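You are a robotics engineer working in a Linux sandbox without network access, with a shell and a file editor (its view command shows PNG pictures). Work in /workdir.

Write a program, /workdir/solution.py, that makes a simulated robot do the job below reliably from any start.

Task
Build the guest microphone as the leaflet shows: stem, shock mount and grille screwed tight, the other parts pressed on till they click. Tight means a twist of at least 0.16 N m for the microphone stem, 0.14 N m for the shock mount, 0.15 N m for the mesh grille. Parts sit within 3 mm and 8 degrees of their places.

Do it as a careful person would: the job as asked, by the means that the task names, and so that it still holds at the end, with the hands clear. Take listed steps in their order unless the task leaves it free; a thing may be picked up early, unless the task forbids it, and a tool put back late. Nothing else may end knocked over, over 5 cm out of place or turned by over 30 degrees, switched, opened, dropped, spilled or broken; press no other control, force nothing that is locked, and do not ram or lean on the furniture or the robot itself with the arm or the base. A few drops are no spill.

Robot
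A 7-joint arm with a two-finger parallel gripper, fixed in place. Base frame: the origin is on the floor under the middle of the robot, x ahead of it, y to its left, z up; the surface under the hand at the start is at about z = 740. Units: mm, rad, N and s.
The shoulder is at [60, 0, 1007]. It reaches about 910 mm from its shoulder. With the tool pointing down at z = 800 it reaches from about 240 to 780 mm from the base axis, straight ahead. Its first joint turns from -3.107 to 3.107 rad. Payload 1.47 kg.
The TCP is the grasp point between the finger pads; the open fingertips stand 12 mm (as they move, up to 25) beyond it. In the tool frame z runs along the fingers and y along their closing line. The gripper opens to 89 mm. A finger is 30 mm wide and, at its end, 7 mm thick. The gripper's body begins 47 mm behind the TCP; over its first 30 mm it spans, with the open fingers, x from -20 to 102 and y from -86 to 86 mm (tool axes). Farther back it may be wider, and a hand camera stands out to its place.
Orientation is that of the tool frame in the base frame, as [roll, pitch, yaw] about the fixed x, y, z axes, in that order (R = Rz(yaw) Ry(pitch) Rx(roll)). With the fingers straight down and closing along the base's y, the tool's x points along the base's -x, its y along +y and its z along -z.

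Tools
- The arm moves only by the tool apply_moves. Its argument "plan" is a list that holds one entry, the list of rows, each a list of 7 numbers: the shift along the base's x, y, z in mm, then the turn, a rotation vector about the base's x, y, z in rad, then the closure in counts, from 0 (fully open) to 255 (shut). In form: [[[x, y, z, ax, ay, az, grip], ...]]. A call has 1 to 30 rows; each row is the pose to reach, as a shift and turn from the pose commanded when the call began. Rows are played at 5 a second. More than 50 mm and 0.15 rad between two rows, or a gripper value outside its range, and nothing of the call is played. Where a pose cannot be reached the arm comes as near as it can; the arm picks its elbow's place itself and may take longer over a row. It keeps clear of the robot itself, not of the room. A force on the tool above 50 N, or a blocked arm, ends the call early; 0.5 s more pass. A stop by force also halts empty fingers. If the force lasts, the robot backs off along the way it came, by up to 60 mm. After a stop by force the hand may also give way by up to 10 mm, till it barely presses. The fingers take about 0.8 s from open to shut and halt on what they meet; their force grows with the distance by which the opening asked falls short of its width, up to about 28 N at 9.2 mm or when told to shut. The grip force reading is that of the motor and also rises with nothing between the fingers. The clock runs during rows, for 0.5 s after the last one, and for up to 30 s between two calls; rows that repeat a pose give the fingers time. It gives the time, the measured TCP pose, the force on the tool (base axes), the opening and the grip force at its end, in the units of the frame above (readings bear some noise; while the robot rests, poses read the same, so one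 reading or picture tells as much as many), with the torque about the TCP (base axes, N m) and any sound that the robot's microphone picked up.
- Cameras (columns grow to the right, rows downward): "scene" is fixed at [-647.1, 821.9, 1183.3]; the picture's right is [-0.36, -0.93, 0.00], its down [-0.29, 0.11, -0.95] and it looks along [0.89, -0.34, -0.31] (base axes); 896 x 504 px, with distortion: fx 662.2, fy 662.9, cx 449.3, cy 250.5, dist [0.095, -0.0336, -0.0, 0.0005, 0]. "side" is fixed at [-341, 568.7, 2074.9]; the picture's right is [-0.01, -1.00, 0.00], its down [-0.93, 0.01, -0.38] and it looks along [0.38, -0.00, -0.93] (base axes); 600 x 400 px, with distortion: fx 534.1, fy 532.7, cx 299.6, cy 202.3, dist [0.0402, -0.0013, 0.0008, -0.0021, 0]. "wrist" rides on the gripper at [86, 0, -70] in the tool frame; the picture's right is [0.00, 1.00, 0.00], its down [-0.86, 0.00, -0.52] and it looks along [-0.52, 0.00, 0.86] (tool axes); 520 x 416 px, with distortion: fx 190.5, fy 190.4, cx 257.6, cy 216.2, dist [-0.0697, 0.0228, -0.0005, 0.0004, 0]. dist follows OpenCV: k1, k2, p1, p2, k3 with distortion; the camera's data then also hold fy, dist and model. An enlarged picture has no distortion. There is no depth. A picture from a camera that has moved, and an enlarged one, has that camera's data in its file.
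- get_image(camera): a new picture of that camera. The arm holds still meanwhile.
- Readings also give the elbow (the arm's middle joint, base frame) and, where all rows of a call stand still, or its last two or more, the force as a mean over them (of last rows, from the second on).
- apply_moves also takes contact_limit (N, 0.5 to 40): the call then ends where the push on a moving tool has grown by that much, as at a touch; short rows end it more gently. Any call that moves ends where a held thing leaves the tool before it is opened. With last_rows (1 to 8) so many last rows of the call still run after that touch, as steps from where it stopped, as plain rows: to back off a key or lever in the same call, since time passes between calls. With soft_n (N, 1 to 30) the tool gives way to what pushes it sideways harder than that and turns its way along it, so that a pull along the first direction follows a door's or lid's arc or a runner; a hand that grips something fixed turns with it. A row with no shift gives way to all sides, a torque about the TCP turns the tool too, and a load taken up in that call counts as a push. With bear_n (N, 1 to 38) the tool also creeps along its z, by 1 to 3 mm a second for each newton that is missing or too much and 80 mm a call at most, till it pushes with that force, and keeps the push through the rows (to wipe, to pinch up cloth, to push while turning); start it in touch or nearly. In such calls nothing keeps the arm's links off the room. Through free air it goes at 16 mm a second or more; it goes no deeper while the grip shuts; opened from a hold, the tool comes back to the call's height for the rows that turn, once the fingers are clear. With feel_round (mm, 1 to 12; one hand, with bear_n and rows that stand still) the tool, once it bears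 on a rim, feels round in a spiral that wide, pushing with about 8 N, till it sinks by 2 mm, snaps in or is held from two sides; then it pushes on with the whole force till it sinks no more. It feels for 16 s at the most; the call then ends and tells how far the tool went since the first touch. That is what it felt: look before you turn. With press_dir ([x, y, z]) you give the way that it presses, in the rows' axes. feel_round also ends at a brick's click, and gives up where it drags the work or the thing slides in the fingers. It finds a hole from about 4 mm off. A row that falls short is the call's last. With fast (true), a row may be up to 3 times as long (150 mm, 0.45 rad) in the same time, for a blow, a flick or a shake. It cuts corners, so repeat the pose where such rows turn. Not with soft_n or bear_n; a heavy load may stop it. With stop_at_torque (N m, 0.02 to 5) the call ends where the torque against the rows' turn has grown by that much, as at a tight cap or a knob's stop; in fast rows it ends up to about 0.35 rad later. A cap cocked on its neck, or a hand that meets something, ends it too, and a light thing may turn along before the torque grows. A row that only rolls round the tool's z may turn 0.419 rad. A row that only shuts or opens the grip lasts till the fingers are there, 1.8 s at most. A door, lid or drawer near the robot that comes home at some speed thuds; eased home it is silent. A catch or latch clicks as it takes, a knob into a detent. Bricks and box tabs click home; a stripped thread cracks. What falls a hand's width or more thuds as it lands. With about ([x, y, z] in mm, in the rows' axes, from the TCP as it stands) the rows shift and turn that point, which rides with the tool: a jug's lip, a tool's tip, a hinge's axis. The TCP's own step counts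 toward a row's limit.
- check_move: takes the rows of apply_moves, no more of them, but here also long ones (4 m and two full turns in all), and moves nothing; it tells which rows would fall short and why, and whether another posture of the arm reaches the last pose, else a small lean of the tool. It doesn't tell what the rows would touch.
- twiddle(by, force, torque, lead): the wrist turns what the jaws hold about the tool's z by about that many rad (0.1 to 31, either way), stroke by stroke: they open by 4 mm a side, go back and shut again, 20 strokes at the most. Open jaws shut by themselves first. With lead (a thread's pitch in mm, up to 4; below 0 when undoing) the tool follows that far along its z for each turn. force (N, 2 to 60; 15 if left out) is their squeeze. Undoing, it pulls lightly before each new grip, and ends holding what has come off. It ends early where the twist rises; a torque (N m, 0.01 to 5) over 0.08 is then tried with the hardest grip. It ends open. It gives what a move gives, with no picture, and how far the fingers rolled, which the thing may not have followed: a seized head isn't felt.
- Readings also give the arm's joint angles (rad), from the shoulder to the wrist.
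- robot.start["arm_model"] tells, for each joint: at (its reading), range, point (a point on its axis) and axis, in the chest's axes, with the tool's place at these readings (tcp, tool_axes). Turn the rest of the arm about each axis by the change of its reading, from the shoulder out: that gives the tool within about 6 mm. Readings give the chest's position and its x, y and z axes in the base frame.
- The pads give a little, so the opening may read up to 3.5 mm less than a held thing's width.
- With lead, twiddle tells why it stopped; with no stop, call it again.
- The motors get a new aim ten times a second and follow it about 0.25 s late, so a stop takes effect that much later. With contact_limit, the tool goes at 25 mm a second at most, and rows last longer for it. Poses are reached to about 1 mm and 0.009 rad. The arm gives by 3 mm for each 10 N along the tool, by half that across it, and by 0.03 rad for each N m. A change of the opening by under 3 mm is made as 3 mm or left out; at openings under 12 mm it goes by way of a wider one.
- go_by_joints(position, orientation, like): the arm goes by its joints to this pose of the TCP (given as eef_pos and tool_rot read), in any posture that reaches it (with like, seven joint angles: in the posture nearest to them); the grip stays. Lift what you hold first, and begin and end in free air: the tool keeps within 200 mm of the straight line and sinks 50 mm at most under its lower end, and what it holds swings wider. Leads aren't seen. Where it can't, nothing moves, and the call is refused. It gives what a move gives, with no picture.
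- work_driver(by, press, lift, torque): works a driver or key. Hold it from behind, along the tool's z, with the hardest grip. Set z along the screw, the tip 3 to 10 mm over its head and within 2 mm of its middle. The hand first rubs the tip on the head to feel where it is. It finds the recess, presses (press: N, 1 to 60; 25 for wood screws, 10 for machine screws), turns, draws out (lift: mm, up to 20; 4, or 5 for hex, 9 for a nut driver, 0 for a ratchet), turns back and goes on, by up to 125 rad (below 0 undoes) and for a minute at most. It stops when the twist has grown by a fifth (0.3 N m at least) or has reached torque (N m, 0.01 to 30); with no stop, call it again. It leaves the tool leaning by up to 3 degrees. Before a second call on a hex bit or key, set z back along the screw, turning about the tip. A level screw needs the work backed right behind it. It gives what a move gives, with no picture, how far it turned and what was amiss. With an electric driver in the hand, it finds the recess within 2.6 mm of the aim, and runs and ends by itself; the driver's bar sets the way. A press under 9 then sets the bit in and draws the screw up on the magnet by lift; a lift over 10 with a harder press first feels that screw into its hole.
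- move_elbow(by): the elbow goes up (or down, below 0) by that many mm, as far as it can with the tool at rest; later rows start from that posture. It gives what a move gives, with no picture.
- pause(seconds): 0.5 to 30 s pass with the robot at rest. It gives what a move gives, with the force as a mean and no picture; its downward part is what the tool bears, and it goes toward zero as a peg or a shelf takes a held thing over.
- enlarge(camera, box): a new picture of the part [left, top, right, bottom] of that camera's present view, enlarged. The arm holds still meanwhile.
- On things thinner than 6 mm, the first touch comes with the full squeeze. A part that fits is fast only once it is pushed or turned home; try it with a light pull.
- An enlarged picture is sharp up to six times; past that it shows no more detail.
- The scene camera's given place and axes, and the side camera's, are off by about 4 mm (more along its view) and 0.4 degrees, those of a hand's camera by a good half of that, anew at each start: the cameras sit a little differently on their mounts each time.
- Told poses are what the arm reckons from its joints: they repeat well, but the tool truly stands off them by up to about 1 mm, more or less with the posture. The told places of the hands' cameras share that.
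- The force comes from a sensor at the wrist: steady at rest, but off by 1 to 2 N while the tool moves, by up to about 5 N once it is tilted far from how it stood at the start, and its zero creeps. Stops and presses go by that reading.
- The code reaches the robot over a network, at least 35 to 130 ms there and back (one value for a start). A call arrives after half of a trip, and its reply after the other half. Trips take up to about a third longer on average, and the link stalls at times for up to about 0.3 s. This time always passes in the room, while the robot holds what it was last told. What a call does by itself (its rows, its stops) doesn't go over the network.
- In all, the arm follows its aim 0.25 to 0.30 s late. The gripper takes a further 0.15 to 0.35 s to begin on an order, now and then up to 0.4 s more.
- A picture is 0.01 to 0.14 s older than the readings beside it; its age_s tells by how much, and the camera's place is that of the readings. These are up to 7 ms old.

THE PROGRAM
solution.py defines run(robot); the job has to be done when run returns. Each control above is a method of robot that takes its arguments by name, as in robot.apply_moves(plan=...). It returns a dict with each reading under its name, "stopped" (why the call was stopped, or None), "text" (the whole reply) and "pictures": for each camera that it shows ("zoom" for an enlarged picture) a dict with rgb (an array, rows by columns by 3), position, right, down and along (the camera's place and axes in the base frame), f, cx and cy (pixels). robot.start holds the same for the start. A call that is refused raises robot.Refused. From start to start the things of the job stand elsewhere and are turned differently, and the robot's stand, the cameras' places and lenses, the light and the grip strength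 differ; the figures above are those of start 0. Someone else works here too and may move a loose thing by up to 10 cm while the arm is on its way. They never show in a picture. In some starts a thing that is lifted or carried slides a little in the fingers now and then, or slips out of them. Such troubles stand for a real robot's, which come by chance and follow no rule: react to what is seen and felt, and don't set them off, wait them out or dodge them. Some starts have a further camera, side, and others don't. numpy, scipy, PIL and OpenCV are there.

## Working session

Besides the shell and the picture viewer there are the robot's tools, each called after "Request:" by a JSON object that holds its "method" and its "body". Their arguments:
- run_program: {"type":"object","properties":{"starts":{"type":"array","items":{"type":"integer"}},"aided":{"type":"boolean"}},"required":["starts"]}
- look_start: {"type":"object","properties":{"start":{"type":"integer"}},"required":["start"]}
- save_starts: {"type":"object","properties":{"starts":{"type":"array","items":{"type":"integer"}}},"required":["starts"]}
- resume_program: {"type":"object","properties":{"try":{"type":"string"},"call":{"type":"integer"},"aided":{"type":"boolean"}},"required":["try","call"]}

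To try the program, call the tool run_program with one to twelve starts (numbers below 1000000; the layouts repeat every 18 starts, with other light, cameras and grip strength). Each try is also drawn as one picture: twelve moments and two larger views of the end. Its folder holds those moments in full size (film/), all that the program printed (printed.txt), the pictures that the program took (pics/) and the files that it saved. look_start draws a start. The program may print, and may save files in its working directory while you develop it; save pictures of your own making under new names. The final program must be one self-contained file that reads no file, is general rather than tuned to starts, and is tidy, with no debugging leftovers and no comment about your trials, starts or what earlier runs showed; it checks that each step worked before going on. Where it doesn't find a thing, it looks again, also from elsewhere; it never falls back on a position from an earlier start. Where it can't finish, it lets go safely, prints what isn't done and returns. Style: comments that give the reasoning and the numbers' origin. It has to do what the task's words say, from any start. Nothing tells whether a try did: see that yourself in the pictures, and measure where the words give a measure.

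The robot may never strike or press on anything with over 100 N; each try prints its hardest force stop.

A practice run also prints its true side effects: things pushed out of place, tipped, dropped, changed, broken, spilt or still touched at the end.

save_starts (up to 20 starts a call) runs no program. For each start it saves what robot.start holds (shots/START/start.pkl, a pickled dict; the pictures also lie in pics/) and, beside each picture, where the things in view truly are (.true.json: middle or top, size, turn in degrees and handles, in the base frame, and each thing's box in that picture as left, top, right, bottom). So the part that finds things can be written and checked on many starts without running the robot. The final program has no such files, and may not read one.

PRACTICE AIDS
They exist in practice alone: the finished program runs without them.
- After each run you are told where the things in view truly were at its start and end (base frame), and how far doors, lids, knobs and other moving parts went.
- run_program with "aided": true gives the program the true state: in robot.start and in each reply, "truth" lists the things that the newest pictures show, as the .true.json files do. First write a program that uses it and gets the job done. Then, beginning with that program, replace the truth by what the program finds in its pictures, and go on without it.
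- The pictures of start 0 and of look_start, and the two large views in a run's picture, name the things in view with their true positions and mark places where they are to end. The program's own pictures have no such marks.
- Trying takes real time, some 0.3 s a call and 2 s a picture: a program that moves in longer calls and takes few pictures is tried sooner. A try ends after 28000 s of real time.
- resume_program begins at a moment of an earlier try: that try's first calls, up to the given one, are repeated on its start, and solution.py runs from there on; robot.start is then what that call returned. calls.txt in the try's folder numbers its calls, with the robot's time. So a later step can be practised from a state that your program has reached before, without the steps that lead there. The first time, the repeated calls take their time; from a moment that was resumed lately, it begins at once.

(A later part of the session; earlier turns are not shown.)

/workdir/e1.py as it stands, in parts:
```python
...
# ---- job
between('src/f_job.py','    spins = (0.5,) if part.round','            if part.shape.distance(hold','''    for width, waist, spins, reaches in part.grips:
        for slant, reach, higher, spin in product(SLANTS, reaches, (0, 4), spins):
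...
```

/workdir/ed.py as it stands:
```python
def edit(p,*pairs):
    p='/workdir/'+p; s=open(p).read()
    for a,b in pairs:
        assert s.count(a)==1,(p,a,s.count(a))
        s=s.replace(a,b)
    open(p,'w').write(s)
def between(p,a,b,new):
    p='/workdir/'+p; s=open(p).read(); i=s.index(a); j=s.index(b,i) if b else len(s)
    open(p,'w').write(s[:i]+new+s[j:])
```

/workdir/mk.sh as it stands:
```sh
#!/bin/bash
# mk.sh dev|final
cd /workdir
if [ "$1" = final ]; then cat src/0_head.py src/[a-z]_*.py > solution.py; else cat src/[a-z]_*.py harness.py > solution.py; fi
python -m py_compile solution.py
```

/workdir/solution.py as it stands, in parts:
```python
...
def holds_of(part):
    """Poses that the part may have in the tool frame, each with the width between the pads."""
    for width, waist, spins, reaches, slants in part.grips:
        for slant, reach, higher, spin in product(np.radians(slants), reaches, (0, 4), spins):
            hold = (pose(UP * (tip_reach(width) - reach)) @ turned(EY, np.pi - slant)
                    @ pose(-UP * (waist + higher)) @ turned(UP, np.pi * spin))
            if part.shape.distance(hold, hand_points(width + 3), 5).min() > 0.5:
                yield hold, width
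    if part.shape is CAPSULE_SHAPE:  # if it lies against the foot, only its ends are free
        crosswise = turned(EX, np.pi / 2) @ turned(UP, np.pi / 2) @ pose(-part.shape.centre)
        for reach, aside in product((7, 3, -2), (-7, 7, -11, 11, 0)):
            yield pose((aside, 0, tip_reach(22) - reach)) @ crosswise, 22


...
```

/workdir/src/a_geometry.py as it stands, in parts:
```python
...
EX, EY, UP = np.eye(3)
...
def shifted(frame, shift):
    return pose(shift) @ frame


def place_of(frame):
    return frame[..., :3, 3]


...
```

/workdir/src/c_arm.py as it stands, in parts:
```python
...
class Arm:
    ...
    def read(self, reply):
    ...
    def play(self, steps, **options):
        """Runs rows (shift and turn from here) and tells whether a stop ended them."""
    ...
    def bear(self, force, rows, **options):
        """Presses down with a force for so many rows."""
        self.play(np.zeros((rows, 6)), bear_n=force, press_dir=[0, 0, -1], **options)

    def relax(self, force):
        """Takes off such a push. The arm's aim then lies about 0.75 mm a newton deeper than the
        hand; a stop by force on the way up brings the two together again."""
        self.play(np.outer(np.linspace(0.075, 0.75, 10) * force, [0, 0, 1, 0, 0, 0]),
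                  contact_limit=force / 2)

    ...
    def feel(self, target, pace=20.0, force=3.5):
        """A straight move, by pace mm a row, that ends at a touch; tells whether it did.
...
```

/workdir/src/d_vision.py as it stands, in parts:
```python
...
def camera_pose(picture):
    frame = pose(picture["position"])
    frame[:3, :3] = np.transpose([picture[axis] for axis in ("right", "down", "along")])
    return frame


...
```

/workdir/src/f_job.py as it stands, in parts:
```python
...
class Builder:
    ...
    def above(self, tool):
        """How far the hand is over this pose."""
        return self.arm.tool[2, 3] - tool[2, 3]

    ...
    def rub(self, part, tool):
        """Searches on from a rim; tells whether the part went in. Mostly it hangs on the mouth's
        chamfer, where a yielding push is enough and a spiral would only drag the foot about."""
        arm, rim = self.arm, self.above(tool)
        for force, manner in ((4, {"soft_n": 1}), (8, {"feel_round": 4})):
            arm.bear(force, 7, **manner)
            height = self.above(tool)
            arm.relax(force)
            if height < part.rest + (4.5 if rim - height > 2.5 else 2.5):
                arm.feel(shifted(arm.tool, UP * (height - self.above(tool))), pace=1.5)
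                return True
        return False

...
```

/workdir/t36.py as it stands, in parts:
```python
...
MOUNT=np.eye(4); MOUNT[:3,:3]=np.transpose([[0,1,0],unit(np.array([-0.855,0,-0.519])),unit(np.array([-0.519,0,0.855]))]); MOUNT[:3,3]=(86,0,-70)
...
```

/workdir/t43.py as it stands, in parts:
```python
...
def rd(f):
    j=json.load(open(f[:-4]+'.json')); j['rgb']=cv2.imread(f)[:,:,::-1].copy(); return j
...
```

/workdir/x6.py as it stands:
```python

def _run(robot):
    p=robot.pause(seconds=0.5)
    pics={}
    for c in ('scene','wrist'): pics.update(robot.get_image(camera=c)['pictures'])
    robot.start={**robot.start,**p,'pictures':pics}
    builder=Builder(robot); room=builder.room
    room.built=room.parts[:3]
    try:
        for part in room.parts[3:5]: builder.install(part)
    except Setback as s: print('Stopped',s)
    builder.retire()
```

```bash
cd /workdir && cat src/[a-z]_*.py harness.py x6.py | sed 's/if part.shape is CAPSULE_SHAPE:  # if it lies/if False:  # if it lies/; s/room.parts\[3:5\]/room.parts[3:4]/' > solution.py; python -m py_compile solution.py; grep -c "if False" solution.py
```

```text
1
```

Request:
{"method": "resume_program", "body": {"try": "088_start346", "call": 341, "aided": true}}

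```text
start 346: the program ran to its end; ended at 728 s after 114 calls; force stops 0; side effects: none; picture: runs/091_start346/film.png
truly, at the start (base frame, mm): microphone stem middle [394.0, 494.0, 759.0], turned 27.0 degrees; shock mount middle [320.0, 505.0, 768.0], turned -105.0 degrees; microphone body middle [526.0, 117.0, 767.0], turned 13.0 degrees; microphone capsule middle [564.0, 336.0, 754.0], turned 123.0 degrees; mesh grille middle [331.0, 70.0, 769.0], turned 84.0 degrees; foam cover middle [291.0, -9.0, 773.0], turned -53.0 degrees; pop screen middle [475.0, 520.0, 857.0], turned -90.0 degrees
truly, at the end (base frame, mm): microphone stem middle [467.0, 251.0, 799.0], turned 130.0 degrees; shock mount middle [467.0, 251.0, 846.0], turned -131.0 degrees; microphone body middle [467.0, 251.0, 890.0], turned 123.0 degrees; microphone capsule middle [467.0, 251.0, 940.0], turned 16.0 degrees; mesh grille middle [506.0, 89.0, 769.0], turned 67.0 degrees; foam cover middle [291.0, -9.0, 773.0], turned -53.0 degrees; pop screen middle [475.0, 520.0, 857.0], turned -90.0 degrees; microphone foot middle [468.0, 279.0, 763.0], turned -92.0 degrees; green work board middle [425.0, 280.0, 751.0], turned -90.0 degrees; guest microphone leaflet middle [760.0, 305.0, 873.0], turned -77.0 degrees; purple t-shirt middle [663.0, -161.0, 784.0], its own corners (two of the hem, then the upper outer ends) [[655.0, -68.0, 743.0], [681.0, -172.0, 742.0], [534.0, -81.0, 752.0], [722.0, -93.0, 741.0]], the middle of its top edge [631.0, -272.0, 745.0], 12% lying open
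```

```bash
cd /workdir && cat > t78.py <<'E'
import glob,re,collections,numpy as np
C=collections.defaultdict(list)
for f in sorted(glob.glob('runs/0[5-9]*/log.txt')):
    T=open(f).read().split('\n')
    idx=[i for i,l in enumerate(T) if l.startswith('advance')]+[len(T)]
    for a,b in zip(idx,idx[1:]):
        B=T[a:b]; ins=[i for i,l in enumerate(B) if l.startswith('insert')]
        if not ins: continue
        name=B[ins[0]][7:].split(' cpu')[0]; rest=B[ins[0]:]
        end=[i for i,l in enumerate(rest) if l.startswith('  inserted')]
        if not end or name=='foam cover': continue
        I='\n'.join(rest[:end[0]]); o=float(rest[end[0]].split('=')[1])
        kind='round' if 'feel_round' in I else 'soft' if "'bear_n': 4" in I else 'direct'
        sb=[l for l in rest if l.startswith('SETBACK')]
        C[name,kind].append(o)
        if sb: print(f[5:-8],name,kind,o,sb[0].split(': ')[1])
for k,v in sorted(C.items()): v=np.sort(v); print(k,len(v),v[:4],np.median(v),v[-3:])
E
python t78.py
```

```text
060_start89 microphone capsule round 10.0 it is not to be seen on its place
062_start106 microphone body round 6.7 it is not to be seen on its place
062_start107 microphone stem round 12.5 it is not to be seen on its place
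071_start157 mesh grille round 6.3 it is not to be seen on its place
079_start315 mesh grille round 7.1 it is not to be seen on its place
('mesh grille', 'direct') 92 [2.9 3.  3.2 3.3] 4.5 [5.7 5.8 5.8]
('mesh grille', 'round') 5 [5.1 5.8 6.3 7.1] 6.3 [6.3 7.1 8.5]
('mesh grille', 'soft') 4 [4.8 4.8 4.9 5.8] 4.85 [4.8 4.9 5.8]
('microphone body', 'direct') 78 [-0.8 -0.6  0.2  0.5] 2.0 [3.7 3.7 3.9]
('microphone body', 'round') 21 [0.4 1.6 1.7 1.9] 3.7 [6.8 7.  8.7]
('microphone capsule', 'direct') 81 [1.6 1.7 1.9 1.9] 2.8 [3.8 3.8 5.3]
('microphone capsule', 'round') 10 [1.9 2.6 2.8 3. ] 3.3 [ 3.7  8.6 10. ]
('microphone capsule', 'soft') 11 [2.2 2.2 2.5 2.6] 2.9 [4.1 4.2 5.6]
('microphone stem', 'direct') 57 [1.8 2.7 2.9 2.9] 4.2 [5.4 5.4 5.9]
('microphone stem', 'round') 21 [1.9 2.3 2.5 2.6] 3.8 [ 5.4  5.9 12.5]
('microphone stem', 'soft') 20 [2.9 3.4 3.5 3.6] 4.4 [ 8.1  8.5 10.4]
('pop screen', 'direct') 99 [-1.3 -0.   0.4  0.4] 2.1 [3.7 5.2 7.6]
('shock mount', 'direct') 68 [3.9 4.  4.  4. ] 5.1 [6.2 6.5 6.5]
('shock mount', 'round') 10 [4.5 4.8 5.  5.1] 5.25 [5.9 6.7 7.4]
('shock mount', 'soft') 21 [3.6 4.3 4.5 4.5] 5.1 [ 6.7  8.3 11.6]
```

```bash
cd /workdir && cat > t79.py <<'E'
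import glob,re,sys
for d,name in [('060_start89','microphone capsule'),('062_start106','microphone body'),('062_start107','microphone stem'),('079_start315','mesh grille')]:
    T=open(f'runs/{d}/log.txt').read().split('\n')
    a=[i for i,l in enumerate(T) if l.startswith('insert '+name)]
    for i in a:
        j=next(k for k in range(i,len(T)) if T[k].startswith('advance'))
        B=T[i:j]
        if not any('feel_round' in l for l in B) or not any('SETBACK' in l for l in B): continue
        k=next(n for n,l in enumerate(B) if "'bear_n': 4" in l)
        print('==',d,name)
        print([l for l in B if l.startswith('  hold')][-1][:200]); print([l for l in B[:k] if l.startswith('  check')][-1][:200])
        for l in B[k-1:k+18]:
            l=re.sub(r'q=\[[^]]*\]|n=\d+ \[[^]]*\]|Mz=\S+|t=\S+','',l); print(l[:170])
E
python t79.py
```

```text
== 060_start89 microphone capsule
  hold True H0=0.87 H1=0.87 pic 255 moved [ 0.95  0.08  0.9   0.   -0.02 -0.  ] microphone capsule c=[291.6 506.6 959.1] tilt=0.1 err=[-0.4  1.6  3.1] true tilt=0 tool err [ 1.6 -0.4 -3.1]
  check True 0.62 pic 255 microphone body c=[291.5 504.8 889.5] tilt=0.0 err=[-0.5 -1.2 -0.5] true tilt=0
  #259   {'contact_limit': 3.5} -> [291.9, 503.2, 971.5] w=22.6 F=[-0.7, 0.1, 0.4]    stopped in row 3: the force on the tool changed by as much as was asked; the command
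  #260   {'bear_n': 4, 'soft_n': 1} -> [291.7, 503.3, 971.5] w=22.6 F=[-0.2, -0.8, 3.9]    
  #261   {'contact_limit': 2.0} -> [291.0, 502.7, 972.3] w=22.6 F=[-0.4, 0.1, -0.6]    
  #262   {'bear_n': 8, 'feel_round': 4} -> [292.5, 505.3, 964.8] w=22.6 F=[-1.3, 0.4, 0.1]    stopped in row 7: it sank and bears again, or is held from two sides; the co
  #263   {'contact_limit': 4.0} -> [292.5, 505.5, 970.0] w=22.6 F=[-1.0, -0.1, -1.0]    
  inserted over_sea
press microphone capsule cpu=60
  #264   {'bear_n': 6, 'soft_n': 1} -> [292.9, 505.8, 964.8] w=22.6 F=[-1.2, -0.5, 5.1]    
  #265   {'contact_limit': 3.0} -> [292.7, 505.5, 964.9] w=22.6 F=[-0.3, 0.2, 0.0]    
  #266    -> [292.7, 505.4, 964.9] w=32.8 F=[0.1, 0.1, -0.7]    
  #267    -> [293.5, 504.5, 1034.3] w=32.8 F=[-0.3, 0.3, -0.7]    
  #268    -> [293.4, 504.5, 1034.4] w=0.0 F=[-0.4, 0.2, -0.6]    
  #270    -> [292.5, 507.4, 1056.4] w=0.0 F=[-0.1, -0.3, -0.4]    
  check True 0.61 pic 271 microphone capsule c=[292.  507.5 948.6] til err=[0.  1.5 6.6] true til
SETBACK in press: it is not to be seen on its place
SETBACK in advance: it is not to be seen on its place
back_off  cpu=60
  #272    -> [292.3, 507.2, 1056.0] w=12.1 F=[-0.3, -0.1, -0.5]    
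  #273   {'contact_limit': 10} -> [291.8, 507.2, 1101.0] w=12.1 F=[-0.7, 0.2, -0.7]    
== 062_start106 microphone body
  hold True H0=0.81 H1=0.81 pic 261 moved [-0.19  0.46 -0.16  0.   -0.01  0.04] microphone body c=[327.9 469.5 927.4] tilt=0.2 err=[ 0.9 -1.5 -0.6] true tilt=0 tool err [ 0.6  1.  -1.4]
  check True 0.86 pic 261 shock mount c=[327.1 469.5 846. ] tilt=0.0 err=[ 0.1 -1.5  0. ] true tilt=0
  #265   {'contact_limit': 3.5} -> [339.7, 465.1, 923.2] w=41.3 F=[1.7, 0.5, -1.6]    stopped in row 6: the force on the tool changed by as much as was asked; the command
  #266   {'bear_n': 4, 'soft_n': 1} -> [340.0, 465.3, 918.9] w=41.3 F=[0.3, 0.5, -1.9]    
  #267   {'contact_limit': 2.0} -> [340.2, 465.3, 921.8] w=41.3 F=[0.2, 0.7, -2.0]    
  #268   {'bear_n': 8, 'feel_round': 4} -> [340.2, 464.0, 901.5] w=41.3 F=[1.1, 2.7, 0.4]    stopped in row 7: it sank and bears again, or is held from two sides; the com
  #269   {'contact_limit': 4.0} -> [340.4, 464.0, 906.8] w=41.3 F=[0.4, 1.5, -2.2]    
  inserted over_sea
press microphone body cpu=66
  #270   {'bear_n': 6, 'soft_n': 1} -> [340.3, 464.0, 901.4] w=41.3 F=[0.1, 0.0, 4.3]    
  #271   {'contact_limit': 3.0} -> [340.3, 464.0, 903.3] w=41.3 F=[-0.1, 0.7, -1.9]    
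  #272    -> [340.2, 464.0, 904.0] w=51.5 F=[0.4, 0.5, 0.3]    
  #273    -> [405.2, 438.4, 902.9] w=51.5 F=[0.2, 0.5, 0.9]    
  #274    -> [405.2, 438.4, 902.9] w=15.7 F=[0.3, 0.4, 1.0]    
  #276    -> [328.8, 469.0, 1031.1] w=15.7 F=[0.3, 0.3, 0.6]    
  check True 0.70 pic 277 microphone body c=[328.4 470.3 895.7] til err=[ 1.4 -0.7  4.7] true til
SETBACK in press: it is not to be seen on its place
SETBACK in advance: it is not to be seen on its place
back_off  cpu=66
  #278    -> [328.8, 469.0, 1031.1] w=27.5 F=[0.5, 0.3, 0.6]    
  #279   {'contact_limit': 10} -> [328.6, 468.9, 1076.1] w=27.5 F=[0.4, 0.5, 0.2]    
== 062_start107 microphone stem
  hold True H0=0.65 H1=0.64 pic 59 moved [ 0.34 -0.14  0.26 -0.04 -0.09 -0.08] microphone stem c=[293.  506.2 822. ] tilt=0.4 err=[-0.  -0.8  0. ] true tilt=1 tool err [-0.  -0.8 -0.1]
  check False 0.00 pic 59 microphone foot c=[272.8 527.  763. ] tilt=0.0 err=[0.8 0.  0. ] true tilt=0 yaw=-45.0/-45.0
  #63   {'contact_limit': 3.5} -> [311.3, 504.6, 803.6] w=30.0 F=[-0.1, 0.1, 0.4]    stopped in row 4: the force on the tool changed by as much as was asked; the commande
  #64   {'bear_n': 4, 'soft_n': 1} -> [311.3, 504.6, 803.6] w=30.0 F=[-0.1, 0.5, 1.0]    
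  #65   {'contact_limit': 2.0} -> [311.3, 504.5, 805.8] w=30.0 F=[-0.1, 0.4, -1.3]    
  #66   {'bear_n': 8, 'feel_round': 4} -> [307.7, 503.8, 798.1] w=30.0 F=[0.9, -0.5, 1.1]    stopped in row 7: it sank and bears again, or is held from two sides; the com
  #67   {'contact_limit': 4.0} -> [307.2, 504.0, 804.3] w=30.0 F=[-0.1, 0.2, -1.4]    
  inserted over_sea
screw microphone stem cpu=49
  TRUTH microphone stem [284.0, 509.0, 810.0] -> [292.0, 507.0, 803.0] tilt 0 at #68
  #68    -> [307.1, 504.0, 804.4] w=39.6 F=[0.0, 0.3, 0.3]    
  #69    -> [369.0, 491.2, 832.7] w=39.6 F=[-0.1, 0.3, 0.4]    
  #70    -> [369.9, 491.2, 833.3] w=42.4 F=[0.0, 0.1, 0.1]    
  #72    -> [288.2, 507.1, 875.3] w=42.4 F=[-0.1, 0.2, 0.5]    
  check True 0.54 pic 73 microphone stem c=[288.5 507.1 808.8] til err=[-3.5  0.1  5.8] true til
SETBACK in screw: it is not to be seen on its place
SETBACK in advance: it is not to be seen on its place
back_off  cpu=50
  #74    -> [288.3, 507.0, 875.2] w=54.4 F=[-0.2, 0.3, 0.2]    
  #75   {'contact_limit': 10} -> [287.8, 506.8, 920.6] w=54.4 F=[-0.2, 0.3, 0.1]    
== 079_start315 mesh grille
  hold True H0=0.42 H1=0.46 pic 224 moved [-0.53 -0.61 -0.35 -0.01 -0.21  0.  ] mesh grille c=[292.1 508.6 985.5] tilt=0.3 err=[ 2.1 -0.4  2.5] true tilt=2 tool err [ 2.1  0.  -2.5]
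  check True 0.55 pic 224 microphone capsule c=[291.7 508.2 940. ] tilt=0.0 err=[-0.3  1.2 -0. ] true tilt=0
  #228   {'contact_limit': 3.5} -> [292.0, 507.6, 991.9] w=42.3 F=[-0.5, -1.9, -0.1]    stopped in row 17: the force on the tool changed by as much as was asked; the comm
  #229   {'bear_n': 4, 'soft_n': 1} -> [292.1, 507.6, 991.8] w=42.3 F=[-0.8, -2.3, 4.0]    
  #230   {'contact_limit': 2.0} -> [292.1, 507.4, 991.8] w=42.3 F=[-0.4, -1.5, 0.4]    
  #231   {'bear_n': 8, 'feel_round': 4} -> [294.0, 499.9, 987.2] w=42.3 F=[-1.0, 7.5, 6.4]    
  #232   {'contact_limit': 4.0} -> [292.8, 501.0, 987.4] w=42.3 F=[-0.2, 3.4, -1.1]    stopped in row 10: the force on the tool changed by as much as was asked; the comma
  #233   {'contact_limit': 3.5} -> [293.0, 500.9, 987.4] w=42.3 F=[0.2, 3.1, -0.9]    
  inserted over_sea
screw mesh grille cpu=121
  #234    -> [292.9, 500.9, 987.2] w=53.1 F=[-0.1, -2.0, -0.3]    
  #235    -> [293.9, 499.2, 987.8] w=53.1 F=[0.0, -2.2, -0.2]    
  #236    -> [293.8, 499.1, 987.0] w=53.1 F=[-0.3, -1.9, -0.5]    
  #237    -> [292.7, 501.0, 962.8] w=53.1 F=[-0.3, -2.0, -0.4]    
  #238    -> [291.4, 502.4, 963.7] w=42.0 F=[-2.4, 0.4, 0.8]    
  #239   {'stop_at_torque': 0.08} -> [295.5, 502.5, 964.8] w=42.0 F=[3.3, 3.6, 0.1]    
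  #240   {'stop_at_torque': 0.08} -> [296.7, 496.6, 963.2] w=42.0 F=[1.4, -11.6, 3.2]    
  #241    -> [296.4, 497.1, 962.9] w=53.1 F=[-0.1, -2.0, -0.2]    
  #242    -> [292.9, 501.1, 961.9] w=53.1 F=[-0.2, -1.7, -0.4]    
  #243    -> [293.6, 500.3, 962.0] w=53.1 F=[-0.1, -1.9, 0.1]    
  #244    -> [292.6, 501.4, 962.1] w=53.1 F=[0.0, -2.0, -0.2]    
```

```bash
cd /workdir && cat > solution.py <<'E'
def run(robot):
    s=robot.start; print(s['eef_pos'],s['force'],s['gripper_width'])
    r=robot.enlarge(camera='wrist',box=[190.,150.,330.,262.])
    r=robot.get_image(camera='scene')
    for t in r.get('truth') or []:
        if t['name'] in('microphone capsule','microphone body'): print(t['name'],t['centre'],t['tilt'])
    raise SystemExit
E
python -c "
import json
from t43 import *
for n in (325,329):
    j=rd(f'runs/088_start346/pics/{n}_zoom.png'); print(place_of(camera_pose(j)@inv(MOUNT)))"
```

```text
[ 470.35  266.51 1012.21]
[467.99 254.03 978.38]
```

Request:
{"method": "resume_program", "body": {"try": "088_start346", "call": 302, "aided": true}}

```text
start 346: the program ran to its end; ended at 495 s after 2 calls; force stops 0; side effects: gmic capsule is still touched; picture: runs/092_start346/film.png
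truly, at the start (base frame, mm): microphone stem middle [394.0, 494.0, 759.0], turned 27.0 degrees; shock mount middle [320.0, 505.0, 768.0], turned -105.0 degrees; microphone body middle [526.0, 117.0, 767.0], turned 13.0 degrees; microphone capsule middle [564.0, 336.0, 754.0], turned 123.0 degrees; mesh grille middle [331.0, 70.0, 769.0], turned 84.0 degrees; foam cover middle [291.0, -9.0, 773.0], turned -53.0 degrees; pop screen middle [475.0, 520.0, 857.0], turned -90.0 degrees
truly, at the end (base frame, mm): microphone stem middle [467.0, 251.0, 799.0], turned 130.0 degrees; shock mount middle [467.0, 251.0, 846.0], turned -131.0 degrees; microphone body middle [467.0, 251.0, 890.0], turned 123.0 degrees; microphone capsule middle [464.0, 250.0, 948.0], turned 114.0 degrees; mesh grille middle [331.0, 70.0, 769.0], turned 84.0 degrees; foam cover middle [291.0, -9.0, 773.0], turned -53.0 degrees; pop screen middle [475.0, 520.0, 857.0], turned -90.0 degrees; microphone foot middle [468.0, 279.0, 763.0], turned -92.0 degrees; green work board middle [425.0, 280.0, 751.0], turned -90.0 degrees; guest microphone leaflet middle [760.0, 305.0, 873.0], turned -77.0 degrees
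[463.6, 249.4, 968.1] [-0.2, -0.1, 0.6] 22.8
microphone body [467.0, 251.0, 890.0] 0
microphone capsule [464.0, 250.0, 948.0] 1
```

```bash
cd /workdir && cat > t80.py <<'E'
import glob,re,numpy as np
def P(l):
    m=re.search(r'-> \[(.*?)\] w=\S+ F=\[(.*?)\]',l); return np.array(m[1].split(','),float),np.array(m[2].split(','),float)
for f in sorted(glob.glob('runs/0[6-9]*/log.txt')):
    T=open(f).read().split('\n')
    for i,l in enumerate(T):
        if l.startswith('insert'): name=l.split()[2]
        if 'feel_round' in l and '->' in T[i+1]:
            p0=P(T[i-3])[0]; p,F=P(l); p1,F1=P(T[i+1]); s=''
            if '->' in T[i+2] and 'contact_limit' in T[i+2]: p2,F2=P(T[i+2]); s=f"then {(p2-p).round(1)} {'stop' if 'stopped' in T[i+2] else ''}"
            if f[5:8]>='064': print(f[5:8],f[14:-8],name[:5],(p-p0).round(1),F,l.split('row 7:')[-1][:14] if 'stopped' in l else 'none','| relax',(p1-p).round(1),s)
E
python t80.py
```

```text
064 119 body [ -1.6   0.5 -21.8] [ 0.7 -1.  -1.4]  it sank and b | relax [-0.1  0.2  5.6] then [0.  0.1 0.2] 
064 121 stem [-0.6 -1.8 -7.3] [0.1 0.6 0.9]  it sank and b | relax [-0.1  0.1  0.1] then [-0.1  0.3  0.1] 
064 123 body [ -0.4   0.7 -21.9] [-0.5 -5.2  7.5] none | relax [0.1 0.4 1. ] then [0.1 0.4 1.1] 
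064 124 stem [-1.2 -3.2 -1.6] [-7.2  0.5 10.2] none | relax [ 0.1 -0.1  0.1] then [ 0.1 -0.1  0.1] 
064 125 mount [-0.2 -1.8 -6.3] [0.  0.7 0.4]  it sank and b | relax [0.1 0.1 0.2] then [0.  0.  0.1] 
064 125 body [ -1.   -0.3 -22.4] [ 5.  -2.5  6.1] none | relax [0.  0.2 0.2] then [0.  0.3 0.2] 
065 128 stem [ 0.5 -0.7 -8.5] [-1.6 13.7  4.6] none | relax [ 0.1 -0.1  0. ] then [ 0.1 -0.1  0. ] 
065 130 stem [ 0.2  0.2 -0.3] [-1.2  0.   1.2]  it sank and b | relax [0. 0. 0.] 
065 132 grill [ 1.4 -1.4  0. ] [-7.5  0.2  9.1] none | relax [-0.2 -0.2  0.1] 
066 133 body [  1.   -1.  -21.2] [ 0.7 -3.5  7.8] none | relax [-0.3 -0.1  0.2] then [-0.3 -0.1  0.2] 
066 135 mount [-0.8 -0.6 -5.1] [ 2.2  3.  -0.8]  it sank and b | relax [-0.7 -0.5  6.3] then [ 0.1  0.  -0.1] stop
066 139 capsu [ 1.8 -0.9 -6.7] [-0.6 -0.2  1.6]  it sank and b | relax [-0.1 -0.4  5.6] then [-0.2 -0.2  0.4] 
067 136 body [ -0.5  -0.2 -21.1] [ 0.7 -1.7  0.2]  it sank and b | relax [-0.1  0.4  6.2] then [0.1 0.4 0. ] 
067 141 body [ 1.4 -0.2 -0.4] [-0.5  5.2  6.7] none | relax [-0.3  0.   0.2] then [-0.2  0.   0.2] 
067 143 mount [-1.7  0.6 -6.3] [0.7 0.1 0.8]  it sank and b | relax [0.  0.1 0.2] then [0.  0.  0.1] 
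067 144 stem [-1.2 -0.8 -7.2] [-0.3  0.7 -0.4]  it sank and b | relax [-0.2  0.1  0. ] then [-0.1  0.1  0. ] 
067 144 capsu [ 1.1 -2.4 -5.6] [-0.1  2.   4.7] none | relax [-0.1  0.   0.1] then [-0.1 -0.3  0.1] 
067 145 mount [ 1.  -1.4 -5.9] [1.1 0.1 0.9]  it sank and b | relax [-0.1  0.1  0.2] then [0. 0. 0.] 
069 146 stem [-0.6  0.4 -1.8] [-1.8 -0.7  7.4] none | relax [ 2.5 -1.3  1.1] 
069 146 stem [ 0.7 -1.4 -7. ] [0.8 0.4 0.5]  it sank and b | relax [-0.1  0.1  0. ] then [-0.1  0.1  0. ] 
069 146 body [  0.    0.4 -21.3] [ 8.8 -9.3  7.9] none | relax [-0.1 -0.1  0.3] then [-0.1  0.   0.3] 
069 147 stem [-3.6 -1.1 -7.7] [ 8.3 -4.   5. ] none | relax [-0.1  0.1  0.1] then [-0.1  0.1  0.1] 
069 148 stem [ 0.8 -3.7 -7.7] [0.2 0.8 0.6]  it sank and b | relax [ 0.2 -0.3  0. ] then [ 0.2 -0.1  0. ] 
069 150 body [  2.8   0.5 -22.2] [-2.2 -7.7  7. ] none | relax [-0.1  0.   0.3] then [0.  0.1 0.4] 
069 152 mount [ 0.1 -3.6 -6.1] [0.4 0.  1.1]  it sank and b | relax [0.  0.1 0.3] then [0. 0. 0.] 
071 153 mount [-1.7  0.9 -6.3] [-1.5  0.7  1.2]  it sank and b | relax [0.1 0.1 0.4] then [0.  0.  0.1] 
071 153 body [ -0.9  -1.7 -22.1] [-0.4  3.4 -2.3]  it sank and b | relax [0.1 0.1 0.5] then [0.1 0.  0.5] 
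071 157 grill [ 3.8  1.2 -4.4] [-0.4 -0.8  8.1] none | relax [-0.2 -0.5  0.1] then [-0.2 -0.5  0.1] 
071 158 body [ -0.6  -1.8 -22.8] [-1.  -0.1  7.1] none | relax [ 0.1 -0.6  1.2] then [ 0.1 -0.5  0.9] 
076 157 mount [ 1.9 -1.4 -6.2] [-0.3  0.4  0.5]  it sank and b | relax [0.  0.  0.2] then [0.  0.  0.1] 
076 160 body [  2.9  -2.1 -24.8] [-1.5 -0.8  1.6]  it sank and b | relax [ 0.2 -0.3  5.5] then [ 0.  -0.1  0.2] 
076 162 stem [-0.7 -3.  -8.9] [-0.2  3.2  2.8] none | relax [0. 0. 0.] then [-0.1 -0.1  0. ] 
076 165 stem [-0.9 -0.9 -7.9] [-2.6 -3.2  7. ] none | relax [0.  0.1 0.2] then [0.  0.1 0.2] 
076 165 mount [-0.6  0.3 -5.9] [-3.2  1.3 11.4] none | relax [-0.1  0.   0.1] then [-0.2 -0.1  0.1] 
076 165 body [  0.2  -0.8 -22.6] [-1.8 -0.6  7.9] none | relax [-0.3  0.3  2.8] then [-0.1  0.4  0.5] 
077 166 stem [ 0.5 -1.8 -8.1] [0.3 0.1 0.9]  it sank and b | relax [0. 0. 0.] then [0. 0. 0.] 
077 166 capsu [-1.9  1.3 -6.9] [ 0.6 -1.1  0.9]  it sank and b | relax [0.3 0.1 6.2] then [0.  0.1 0.2] stop
077 167 grill [-1.1  0.2 -4.1] [ -1.4 -10.1  11.2] none | relax [-0.5 -0.7 -0.1] then [-0.4 -0.7 -0.1] 
077 168 mount [-0.2 -1.7 -6.1] [-0.2 -0.7  0.6]  it sank and b | relax [-0.1  0.2  0.3] then [0. 0. 0.] 
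077 169 stem [ 2.1  0.2 -7.3] [ 0.6  0.5 -0.4]  it sank and b | relax [0. 0. 0.] then [ 0.  -0.1  0. ] 
077 169 capsu [-0.7 -1.8 -6.6] [ 2.5  1.2 -0.7]  it sank and b | relax [ 0.2 -0.1  2.6] then [ 0.2 -0.4  0.4] stop
077 171 body [  0.7  -0.9 -21. ] [ 0.7 -0.1  6.1] none | relax [-0.2 -0.4  0.1] then [-0.3 -0.4  0.1] 
077 176 stem [-2.5 -1.  -7.3] [  2.5 -14.8   8.8] none | relax [0.  0.1 0.1] then [0.  0.1 0.1] 
079 315 capsu [-2.2  0.9 -6.9] [1.9 0.6 0.2]  it sank and b | relax [ 0.  -0.2  5.8] then [ 0.3 -0.1 -0.2] 
079 315 grill [ 2.  -7.7 -4.7] [-1.   7.5  6.4] none | relax [-1.2  1.1  0.2] then [-1.   1.   0.2] 
090 346 capsu [-1.5  1.4 -7.2] [ 0.3 -0.1  1.8]  it sank and b | relax [-0.1 -0.1  5.6] then [ 0.2 -0.1  0.2] 
```

```bash
cd /workdir && cat > t81.py <<'E'
import glob,re,numpy as np
def P(l):
    m=re.search(r'-> \[(.*?)\] w=\S+ F=\[(.*?)\]',l); return np.array(m[1].split(','),float),np.array(m[2].split(','),float)
for f in sorted(glob.glob('runs/0[6-9]*/log.txt')):
    if f[5:8]<'064': continue
    T=open(f).read().split('\n')
    for i,l in enumerate(T):
        if l.startswith('insert'): name=l.split()[2]
        if "'bear_n': 4" in l and 'feel_round' not in T[i+2] and '->' in T[i+2]:
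            p0=P(T[i-1])[0]; p,F=P(l); p1=P(T[i+1])[0]; p2=P(T[i+2])[0]
            print(name[:5],(p-p0).round(1)[2],F[2],'stopped' in l,'| relax',(p1-p).round(1)[2],'then',(p2-p).round(1)[2],T[i+3].strip()[8:])
E
python t81.py | sort | tr '\n' ';' | fold -w 220; grep -h "feel_round" runs/0[6-9]*/log.txt | grep -o "stopped in row [0-9]*: .\{40\}" | sort | uniq -c
```

```text
capsu -3.4 -0.2 False | relax 3.1 then 0.2  over_seat=5.6;capsu -3.7 0.5 False | relax 2.7 then 0.1  over_seat=4.2;capsu -5.1 5.8 False | relax 0.0 then 0.1  over_seat=2.5;capsu -5.5 3.2 False | relax 0.1 then 0.1  over_
seat=2.6;capsu -5.6 3.0 False | relax 0.6 then 0.8  over_seat=3.4;capsu -5.7 0.9 False | relax 2.7 then 0.3  over_seat=2.9;capsu -5.8 3.6 False | relax 0.4 then 0.0  over_seat=2.2;capsu -6.8 4.5 False | relax 0.0 then 0.
1  over_seat=2.9;grill -1.9 3.3 False | relax 0.1 then 0.1  over_seat=4.8;grill -2.0 3.1 False | relax 0.1 then 0.1  over_seat=5.8;grill -2.4 4.6 False | relax 0.0 then 0.0  over_seat=4.8;grill -2.8 3.2 False | relax 0.0
 then 0.1  over_seat=4.9;mount -3.6 -0.8 False | relax 3.5 then 0.5  over_seat=8.3;mount -4.1 -0.2 False | relax 3.5 then -0.3  over_seat=5.2;mount -4.3 -0.4 False | relax 3.6 then -0.2  over_seat=5.7;mount -4.7 2.9 Fals
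e | relax 0.0 then 0.0  over_seat=4.7;mount -4.8 3.3 False | relax 0.0 then 0.0  over_seat=4.6;mount -4.9 2.7 False | relax 0.0 then 0.0  over_seat=4.5;mount -5.0 2.4 False | relax 0.0 then 0.0  over_seat=5.4;mount -5.0 
4.3 False | relax 0.0 then 0.0  over_seat=4.7;mount -5.1 3.9 False | relax 0.0 then 0.0  over_seat=4.7;mount -5.2 4.2 False | relax 0.0 then 0.0  over_seat=5.5;mount -5.3 1.9 False | relax 0.0 then 0.0  over_seat=5.1;mou
nt -5.5 3.0 False | relax 0.0 then 0.0  over_seat=3.6;mount -5.5 3.9 False | relax 0.0 then 0.0  over_seat=6.7;stem -3.3 -1.7 False | relax 3.4 then 0.2  over_seat=8.5;stem -3.5 -1.1 False | relax 2.9 then -0.2  over_sea
t=5.9;stem -3.6 -0.8 False | relax 2.6 then 0.1  over_seat=8.1;stem -5.7 1.2 False | relax 0.0 then 0.0  over_seat=5.8;stem -5.8 0.8 False | relax 0.0 then 0.0  over_seat=4.3;stem -5.9 2.7 False | relax 0.1 then 0.1  ove
r_seat=3.6;stem -6.0 1.6 False | relax 0.1 then 0.1  over_seat=4.3;stem -6.1 3.5 False | relax 0.1 then 0.1  over_seat=5.0;stem -6.2 3.9 False | relax 0.1 then 0.1  over_seat=3.7;stem -6.3 2.2 False | relax 0.0 then 0.0 
 over_seat=3.4;stem -6.3 2.5 False | relax 0.0 then 0.0  over_seat=2.9;stem -6.3 2.7 False | relax 0.0 then 0.0  over_seat=4.5;stem -6.3 3.0 False | relax 0.0 then 0.0  over_seat=3.5;     40 stopped in row 7: it sank and bears again, or is held from
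```

```bash
cd /workdir && PYTHONPATH=. python - <<'E'
from ed import *
edit('src/f_job.py',
('''            arm.bear(force, 7, **manner)
            height = self.above(tool)
            arm.relax(force)
            if height < part.rest + (4.5 if rim - height > 2.5 else 2.5):
                arm.feel(shifted(arm.tool, UP * (height - self.above(tool))), pace=1.5)
                return True
''','''            if not arm.bear(force, 7, **manner):  # a spiral that ends by itself ends its push too
                deepest = arm.tool[2, 3]
                arm.relax(force)  # which may lift a part that was still sinking
                arm.feel(shifted(arm.tool, UP * (deepest - arm.tool[2, 3])), pace=1.5)
            height = self.above(tool)
            if height < part.rest + (4.5 if rim - height > 2.5 else 2.5):
                return True
'''))
edit('src/c_arm.py',
('''        """Presses down with a force for so many rows."""
        self.play(''','''        """Presses down with a force for so many rows; tells whether a stop ended that."""
        return self.play('''))
E
awk 'length>100' src/*.py; ./mk.sh dev
```

```text
(no output)
```

Request:
{"method": "run_program", "body": {"starts": [175,177,178,179,180,181,182], "aided": true}}

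```text
start 175: the program ran to its end; ended at 777 s after 469 calls; force stops 0; side effects: none; picture: runs/093_start175/film.png
truly, at the start (base frame, mm): microphone stem middle [78.0, 511.0, 759.0], turned 78.0 degrees; shock mount middle [125.0, 675.0, 768.0], turned -60.0 degrees; microphone body middle [305.0, 390.0, 767.0], turned -25.0 degrees; microphone capsule middle [303.0, 465.0, 757.0], turned -47.0 degrees; mesh grille middle [233.0, 235.0, 767.0], turned 120.0 degrees; foam cover middle [441.0, 424.0, 774.0], turned -128.0 degrees; pop screen middle [39.0, 704.0, 857.0], turned -45.0 degrees; purple t-shirt middle [654.0, 354.0, 784.0], its own corners (two of the hem, then the upper outer ends) [[582.0, 415.0, 743.0], [674.0, 360.0, 742.0], [506.0, 320.0, 752.0], [647.0, 445.0, 741.0]], the middle of its top edge [709.0, 254.0, 745.0], 12% lying open
truly, at the end (base frame, mm): microphone stem middle [221.0, 507.0, 799.0], turned 10.0 degrees; shock mount middle [221.0, 507.0, 846.0], turned -63.0 degrees; microphone body middle [221.0, 507.0, 890.0], turned -6.0 degrees; microphone capsule middle [221.0, 507.0, 940.0], turned -23.0 degrees; mesh grille middle [221.0, 507.0, 945.0], turned 118.0 degrees; foam cover middle [221.0, 507.0, 954.0], turned -116.0 degrees; pop screen middle [167.0, 561.0, 876.0], turned -45.0 degrees; microphone foot middle [201.0, 527.0, 763.0], turned -45.0 degrees; green work board middle [173.0, 499.0, 751.0], turned -45.0 degrees; guest microphone leaflet middle [380.0, 784.0, 873.0], turned -57.0 degrees
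foam cover: it is not to be seen on its place
The microphone is built.

start 177: the program ran to its end; ended at 679 s after 416 calls; force stops 0; side effects: none; picture: runs/093_start177/film.png
truly, at the start (base frame, mm): microphone stem middle [218.0, 381.0, 759.0], turned -97.0 degrees; shock mount middle [61.0, 447.0, 768.0], turned -86.0 degrees; microphone body middle [374.0, 328.0, 767.0], turned 42.0 degrees; microphone capsule middle [424.0, 426.0, 757.0], turned 152.0 degrees; mesh grille middle [320.0, 171.0, 769.0], turned 143.0 degrees; foam cover middle [469.0, 380.0, 775.0], turned -129.0 degrees; pop screen middle [110.0, 633.0, 857.0], turned -45.0 degrees; microphone foot middle [272.0, 456.0, 763.0], turned -45.0 degrees; guest microphone leaflet middle [535.0, 573.0, 873.0], turned -52.0 degrees; green work board middle [244.0, 428.0, 751.0], turned -45.0 degrees; purple t-shirt middle [724.0, 283.0, 784.0], its own corners (two of the hem, then the upper outer ends) [[652.0, 344.0, 743.0], [744.0, 289.0, 742.0], [576.0, 249.0, 752.0], [718.0, 374.0, 741.0]], the middle of its top edge [780.0, 183.0, 745.0], 12% lying open
truly, at the end (base frame, mm): microphone stem middle [292.0, 436.0, 799.0], turned 173.0 degrees; shock mount middle [292.0, 436.0, 846.0], turned -104.0 degrees; microphone body middle [292.0, 436.0, 890.0], turned -3.0 degrees; microphone capsule middle [292.0, 436.0, 940.0], turned 164.0 degrees; mesh grille middle [292.0, 436.0, 945.0], turned 179.0 degrees; foam cover middle [292.0, 436.0, 954.0], turned -129.0 degrees; pop screen middle [239.0, 490.0, 876.0], turned -46.0 degrees; microphone foot middle [272.0, 456.0, 763.0], turned -45.0 degrees; green work board middle [244.0, 428.0, 751.0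], turned -45.0 degrees; guest microphone leaflet middle [535.0, 573.0, 873.0], turned -52.0 degrees
The microphone is built.

start 178: the program ran to its end; ended at 675 s after 439 calls; force stops 0; side effects: none; picture: runs/093_start178/film.png
truly, at the start (base frame, mm): microphone stem middle [155.0, 540.0, 759.0], turned -116.0 degrees; shock mount middle [124.0, 456.0, 768.0], turned -22.0 degrees; microphone body middle [458.0, 405.0, 767.0], turned -115.0 degrees; microphone capsule middle [209.0, 440.0, 757.0], turned -24.0 degrees; mesh grille middle [450.0, 321.0, 769.0], turned -118.0 degrees; foam cover middle [537.0, 270.0, 772.0], turned 37.0 degrees; pop screen middle [145.0, 668.0, 857.0], turned -45.0 degrees; microphone foot middle [308.0, 491.0, 763.0], turned -45.0 degrees; green work board middle [279.0, 463.0, 751.0], turned -45.0 degrees
truly, at the end (base frame, mm): microphone stem middle [326.0, 470.0, 799.0], turned 176.0 degrees; shock mount middle [326.0, 470.0, 846.0], turned -36.0 degrees; microphone body middle [326.0, 470.0, 890.0], turned -52.0 degrees; microphone capsule middle [326.0, 470.0, 940.0], turned -48.0 degrees; mesh grille middle [326.0, 470.0, 945.0], turned -89.0 degrees; foam cover middle [326.0, 470.0, 954.0], turned 62.0 degrees; pop screen middle [273.0, 525.0, 876.0], turned -45.0 degrees; microphone foot middle [307.0, 490.0, 763.0], turned -46.0 degrees; green work board middle [279.0, 463.0, 751.0], turned -45.0 degrees; guest microphone leaflet middle [556.0, 622.0, 873.0], turned -36.0 degrees
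microphone body: it is no longer where it was
The microphone is built.

start 179: the program ran to its end; ended at 960 s after 582 calls; force stops 0; side effects: none; picture: runs/093_start179/film.png
truly, at the start (base frame, mm): microphone stem middle [70.0, 604.0, 759.0], turned -150.0 degrees; shock mount middle [221.0, 721.0, 766.0], turned -68.0 degrees; microphone body middle [176.0, 434.0, 767.0], turned 119.0 degrees; microphone capsule middle [404.0, 509.0, 757.0], turned 112.0 degrees; mesh grille middle [433.0, 392.0, 769.0], turned -39.0 degrees; foam cover middle [414.0, 203.0, 769.0], turned -58.0 degrees; pop screen middle [110.0, 704.0, 857.0], turned -45.0 degrees; microphone foot middle [272.0, 527.0, 763.0], turned -45.0 degrees; green work board middle [244.0, 499.0, 751.0], turned -45.0 degrees
truly, at the end (base frame, mm): microphone stem middle [292.0, 507.0, 799.0], turned 50.0 degrees; shock mount middle [292.0, 507.0, 846.0], turned -51.0 degrees; microphone body middle [292.0, 507.0, 890.0], turned -39.0 degrees; microphone capsule middle [292.0, 507.0, 940.0], turned 125.0 degrees; mesh grille middle [292.0, 507.0, 945.0], turned 27.0 degrees; foam cover middle [292.0, 507.0, 954.0], turned -38.0 degrees; pop screen middle [239.0, 561.0, 876.0], turned -45.0 degrees; microphone foot middle [272.0, 527.0, 763.0], turned -46.0 degrees; green work board middle [244.0, 499.0, 751.0], turned -45.0 degrees; guest microphone leaflet middle [534.0, 706.0, 873.0], turned -30.0 degrees
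microphone stem: it slipped out of the fingers
mesh grille: it slipped out of the fingers
foam cover: it is not to be seen on its place
The microphone is built.

start 180: the program ran to its end; ended at 728 s after 460 calls; force stops 0; side effects: none; picture: runs/093_start180/film.png
truly, at the start (base frame, mm): microphone stem middle [41.0, 680.0, 759.0], turned -1.0 degrees; shock mount middle [-55.0, 522.0, 765.0], turned -155.0 degrees; microphone body middle [64.0, 468.0, 767.0], turned 21.0 degrees; microphone capsule middle [233.0, 404.0, 757.0], turned -137.0 degrees; mesh grille middle [377.0, 409.0, 769.0], turned -71.0 degrees; foam cover middle [268.0, 308.0, 775.0], turned 138.0 degrees; pop screen middle [4.0, 739.0, 857.0], turned -45.0 degrees; microphone foot middle [166.0, 562.0, 763.0], turned -45.0 degrees; green work board middle [138.0, 534.0, 751.0], turned -45.0 degrees
truly, at the end (base frame, mm): microphone stem middle [187.0, 541.0, 799.0], turned 16.0 degrees; shock mount middle [187.0, 541.0, 846.0], turned 169.0 degrees; microphone body middle [187.0, 541.0, 890.0], turned -4.0 degrees; microphone capsule middle [187.0, 541.0, 940.0], turned -128.0 degrees; mesh grille middle [187.0, 541.0, 945.0], turned -41.0 degrees; foam cover middle [187.0, 541.0, 954.0], turned 145.0 degrees; pop screen middle [134.0, 595.0, 876.0], turned -46.0 degrees; microphone foot middle [168.0, 561.0, 763.0], turned -46.0 degrees; green work board middle [138.0, 534.0, 751.0], turned -45.0 degrees; guest microphone leaflet middle [358.0, 812.0, 873.0], turned -50.0 degrees
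microphone stem: it is not to be seen on its place
The microphone is built.

start 181: the program ran to its end; ended at 727 s after 434 calls; force stops 0; side effects: none; picture: runs/093_start181/film.png
truly, at the start (base frame, mm): microphone stem middle [95.0, 605.0, 759.0], turned -97.0 degrees; shock mount middle [216.0, 805.0, 762.0], turned -169.0 degrees; microphone body middle [225.0, 340.0, 767.0], turned -137.0 degrees; microphone capsule middle [293.0, 631.0, 757.0], turned -70.0 degrees; mesh grille middle [487.0, 320.0, 768.0], turned -61.0 degrees; foam cover middle [469.0, 476.0, 773.0], turned 163.0 degrees; pop screen middle [110.0, 704.0, 857.0], turned -45.0 degrees; microphone foot middle [272.0, 527.0, 763.0], turned -45.0 degrees; green work board middle [244.0, 499.0, 751.0], turned -45.0 degrees
truly, at the end (base frame, mm): microphone stem middle [293.0, 506.0, 799.0], turned -29.0 degrees; shock mount middle [293.0, 506.0, 846.0], turned -117.0 degrees; microphone body middle [293.0, 506.0, 890.0], turned -136.0 degrees; microphone capsule middle [293.0, 506.0, 940.0], turned -98.0 degrees; mesh grille middle [293.0, 506.0, 945.0], turned -7.0 degrees; foam cover middle [293.0, 506.0, 954.0], turned 175.0 degrees; pop screen middle [241.0, 561.0, 876.0], turned -45.0 degrees; microphone foot middle [274.0, 526.0, 763.0], turned -46.0 degrees; green work board middle [244.0, 498.0, 751.0], turned -45.0 degrees; guest microphone leaflet middle [535.0, 676.0, 873.0], turned -55.0 degrees
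The microphone is built.

start 182: the program ran to its end; ended at 717 s after 433 calls; force stops 0; side effects: none; picture: runs/093_start182/film.png
truly, at the start (base frame, mm): microphone stem middle [90.0, 581.0, 759.0], turned -156.0 degrees; shock mount middle [138.0, 675.0, 768.0], turned -45.0 degrees; microphone body middle [166.0, 445.0, 767.0], turned 3.0 degrees; microphone capsule middle [281.0, 634.0, 757.0], turned 155.0 degrees; mesh grille middle [473.0, 350.0, 763.0], turned 81.0 degrees; foam cover middle [310.0, 257.0, 775.0], turned -60.0 degrees; pop screen middle [74.0, 739.0, 857.0], turned -45.0 degrees; microphone foot middle [237.0, 562.0, 763.0], turned -45.0 degrees; green work board middle [209.0, 534.0, 751.0], turned -45.0 degrees
truly, at the end (base frame, mm): microphone stem middle [257.0, 542.0, 799.0], turned -2.0 degrees; shock mount middle [257.0, 542.0, 846.0], turned -44.0 degrees; microphone body middle [257.0, 542.0, 890.0], turned -66.0 degrees; microphone capsule middle [257.0, 542.0, 940.0], turned 166.0 degrees; mesh grille middle [257.0, 542.0, 945.0], turned 106.0 degrees; foam cover middle [257.0, 542.0, 954.0], turned -48.0 degrees; pop screen middle [203.0, 596.0, 876.0], turned -45.0 degrees; microphone foot middle [237.0, 562.0, 763.0], turned -45.0 degrees; green work board middle [208.0, 534.0, 751.0], turned -45.0 degrees; guest microphone leaflet middle [458.0, 763.0, 873.0], turned -38.0 degrees
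The microphone is built.
```

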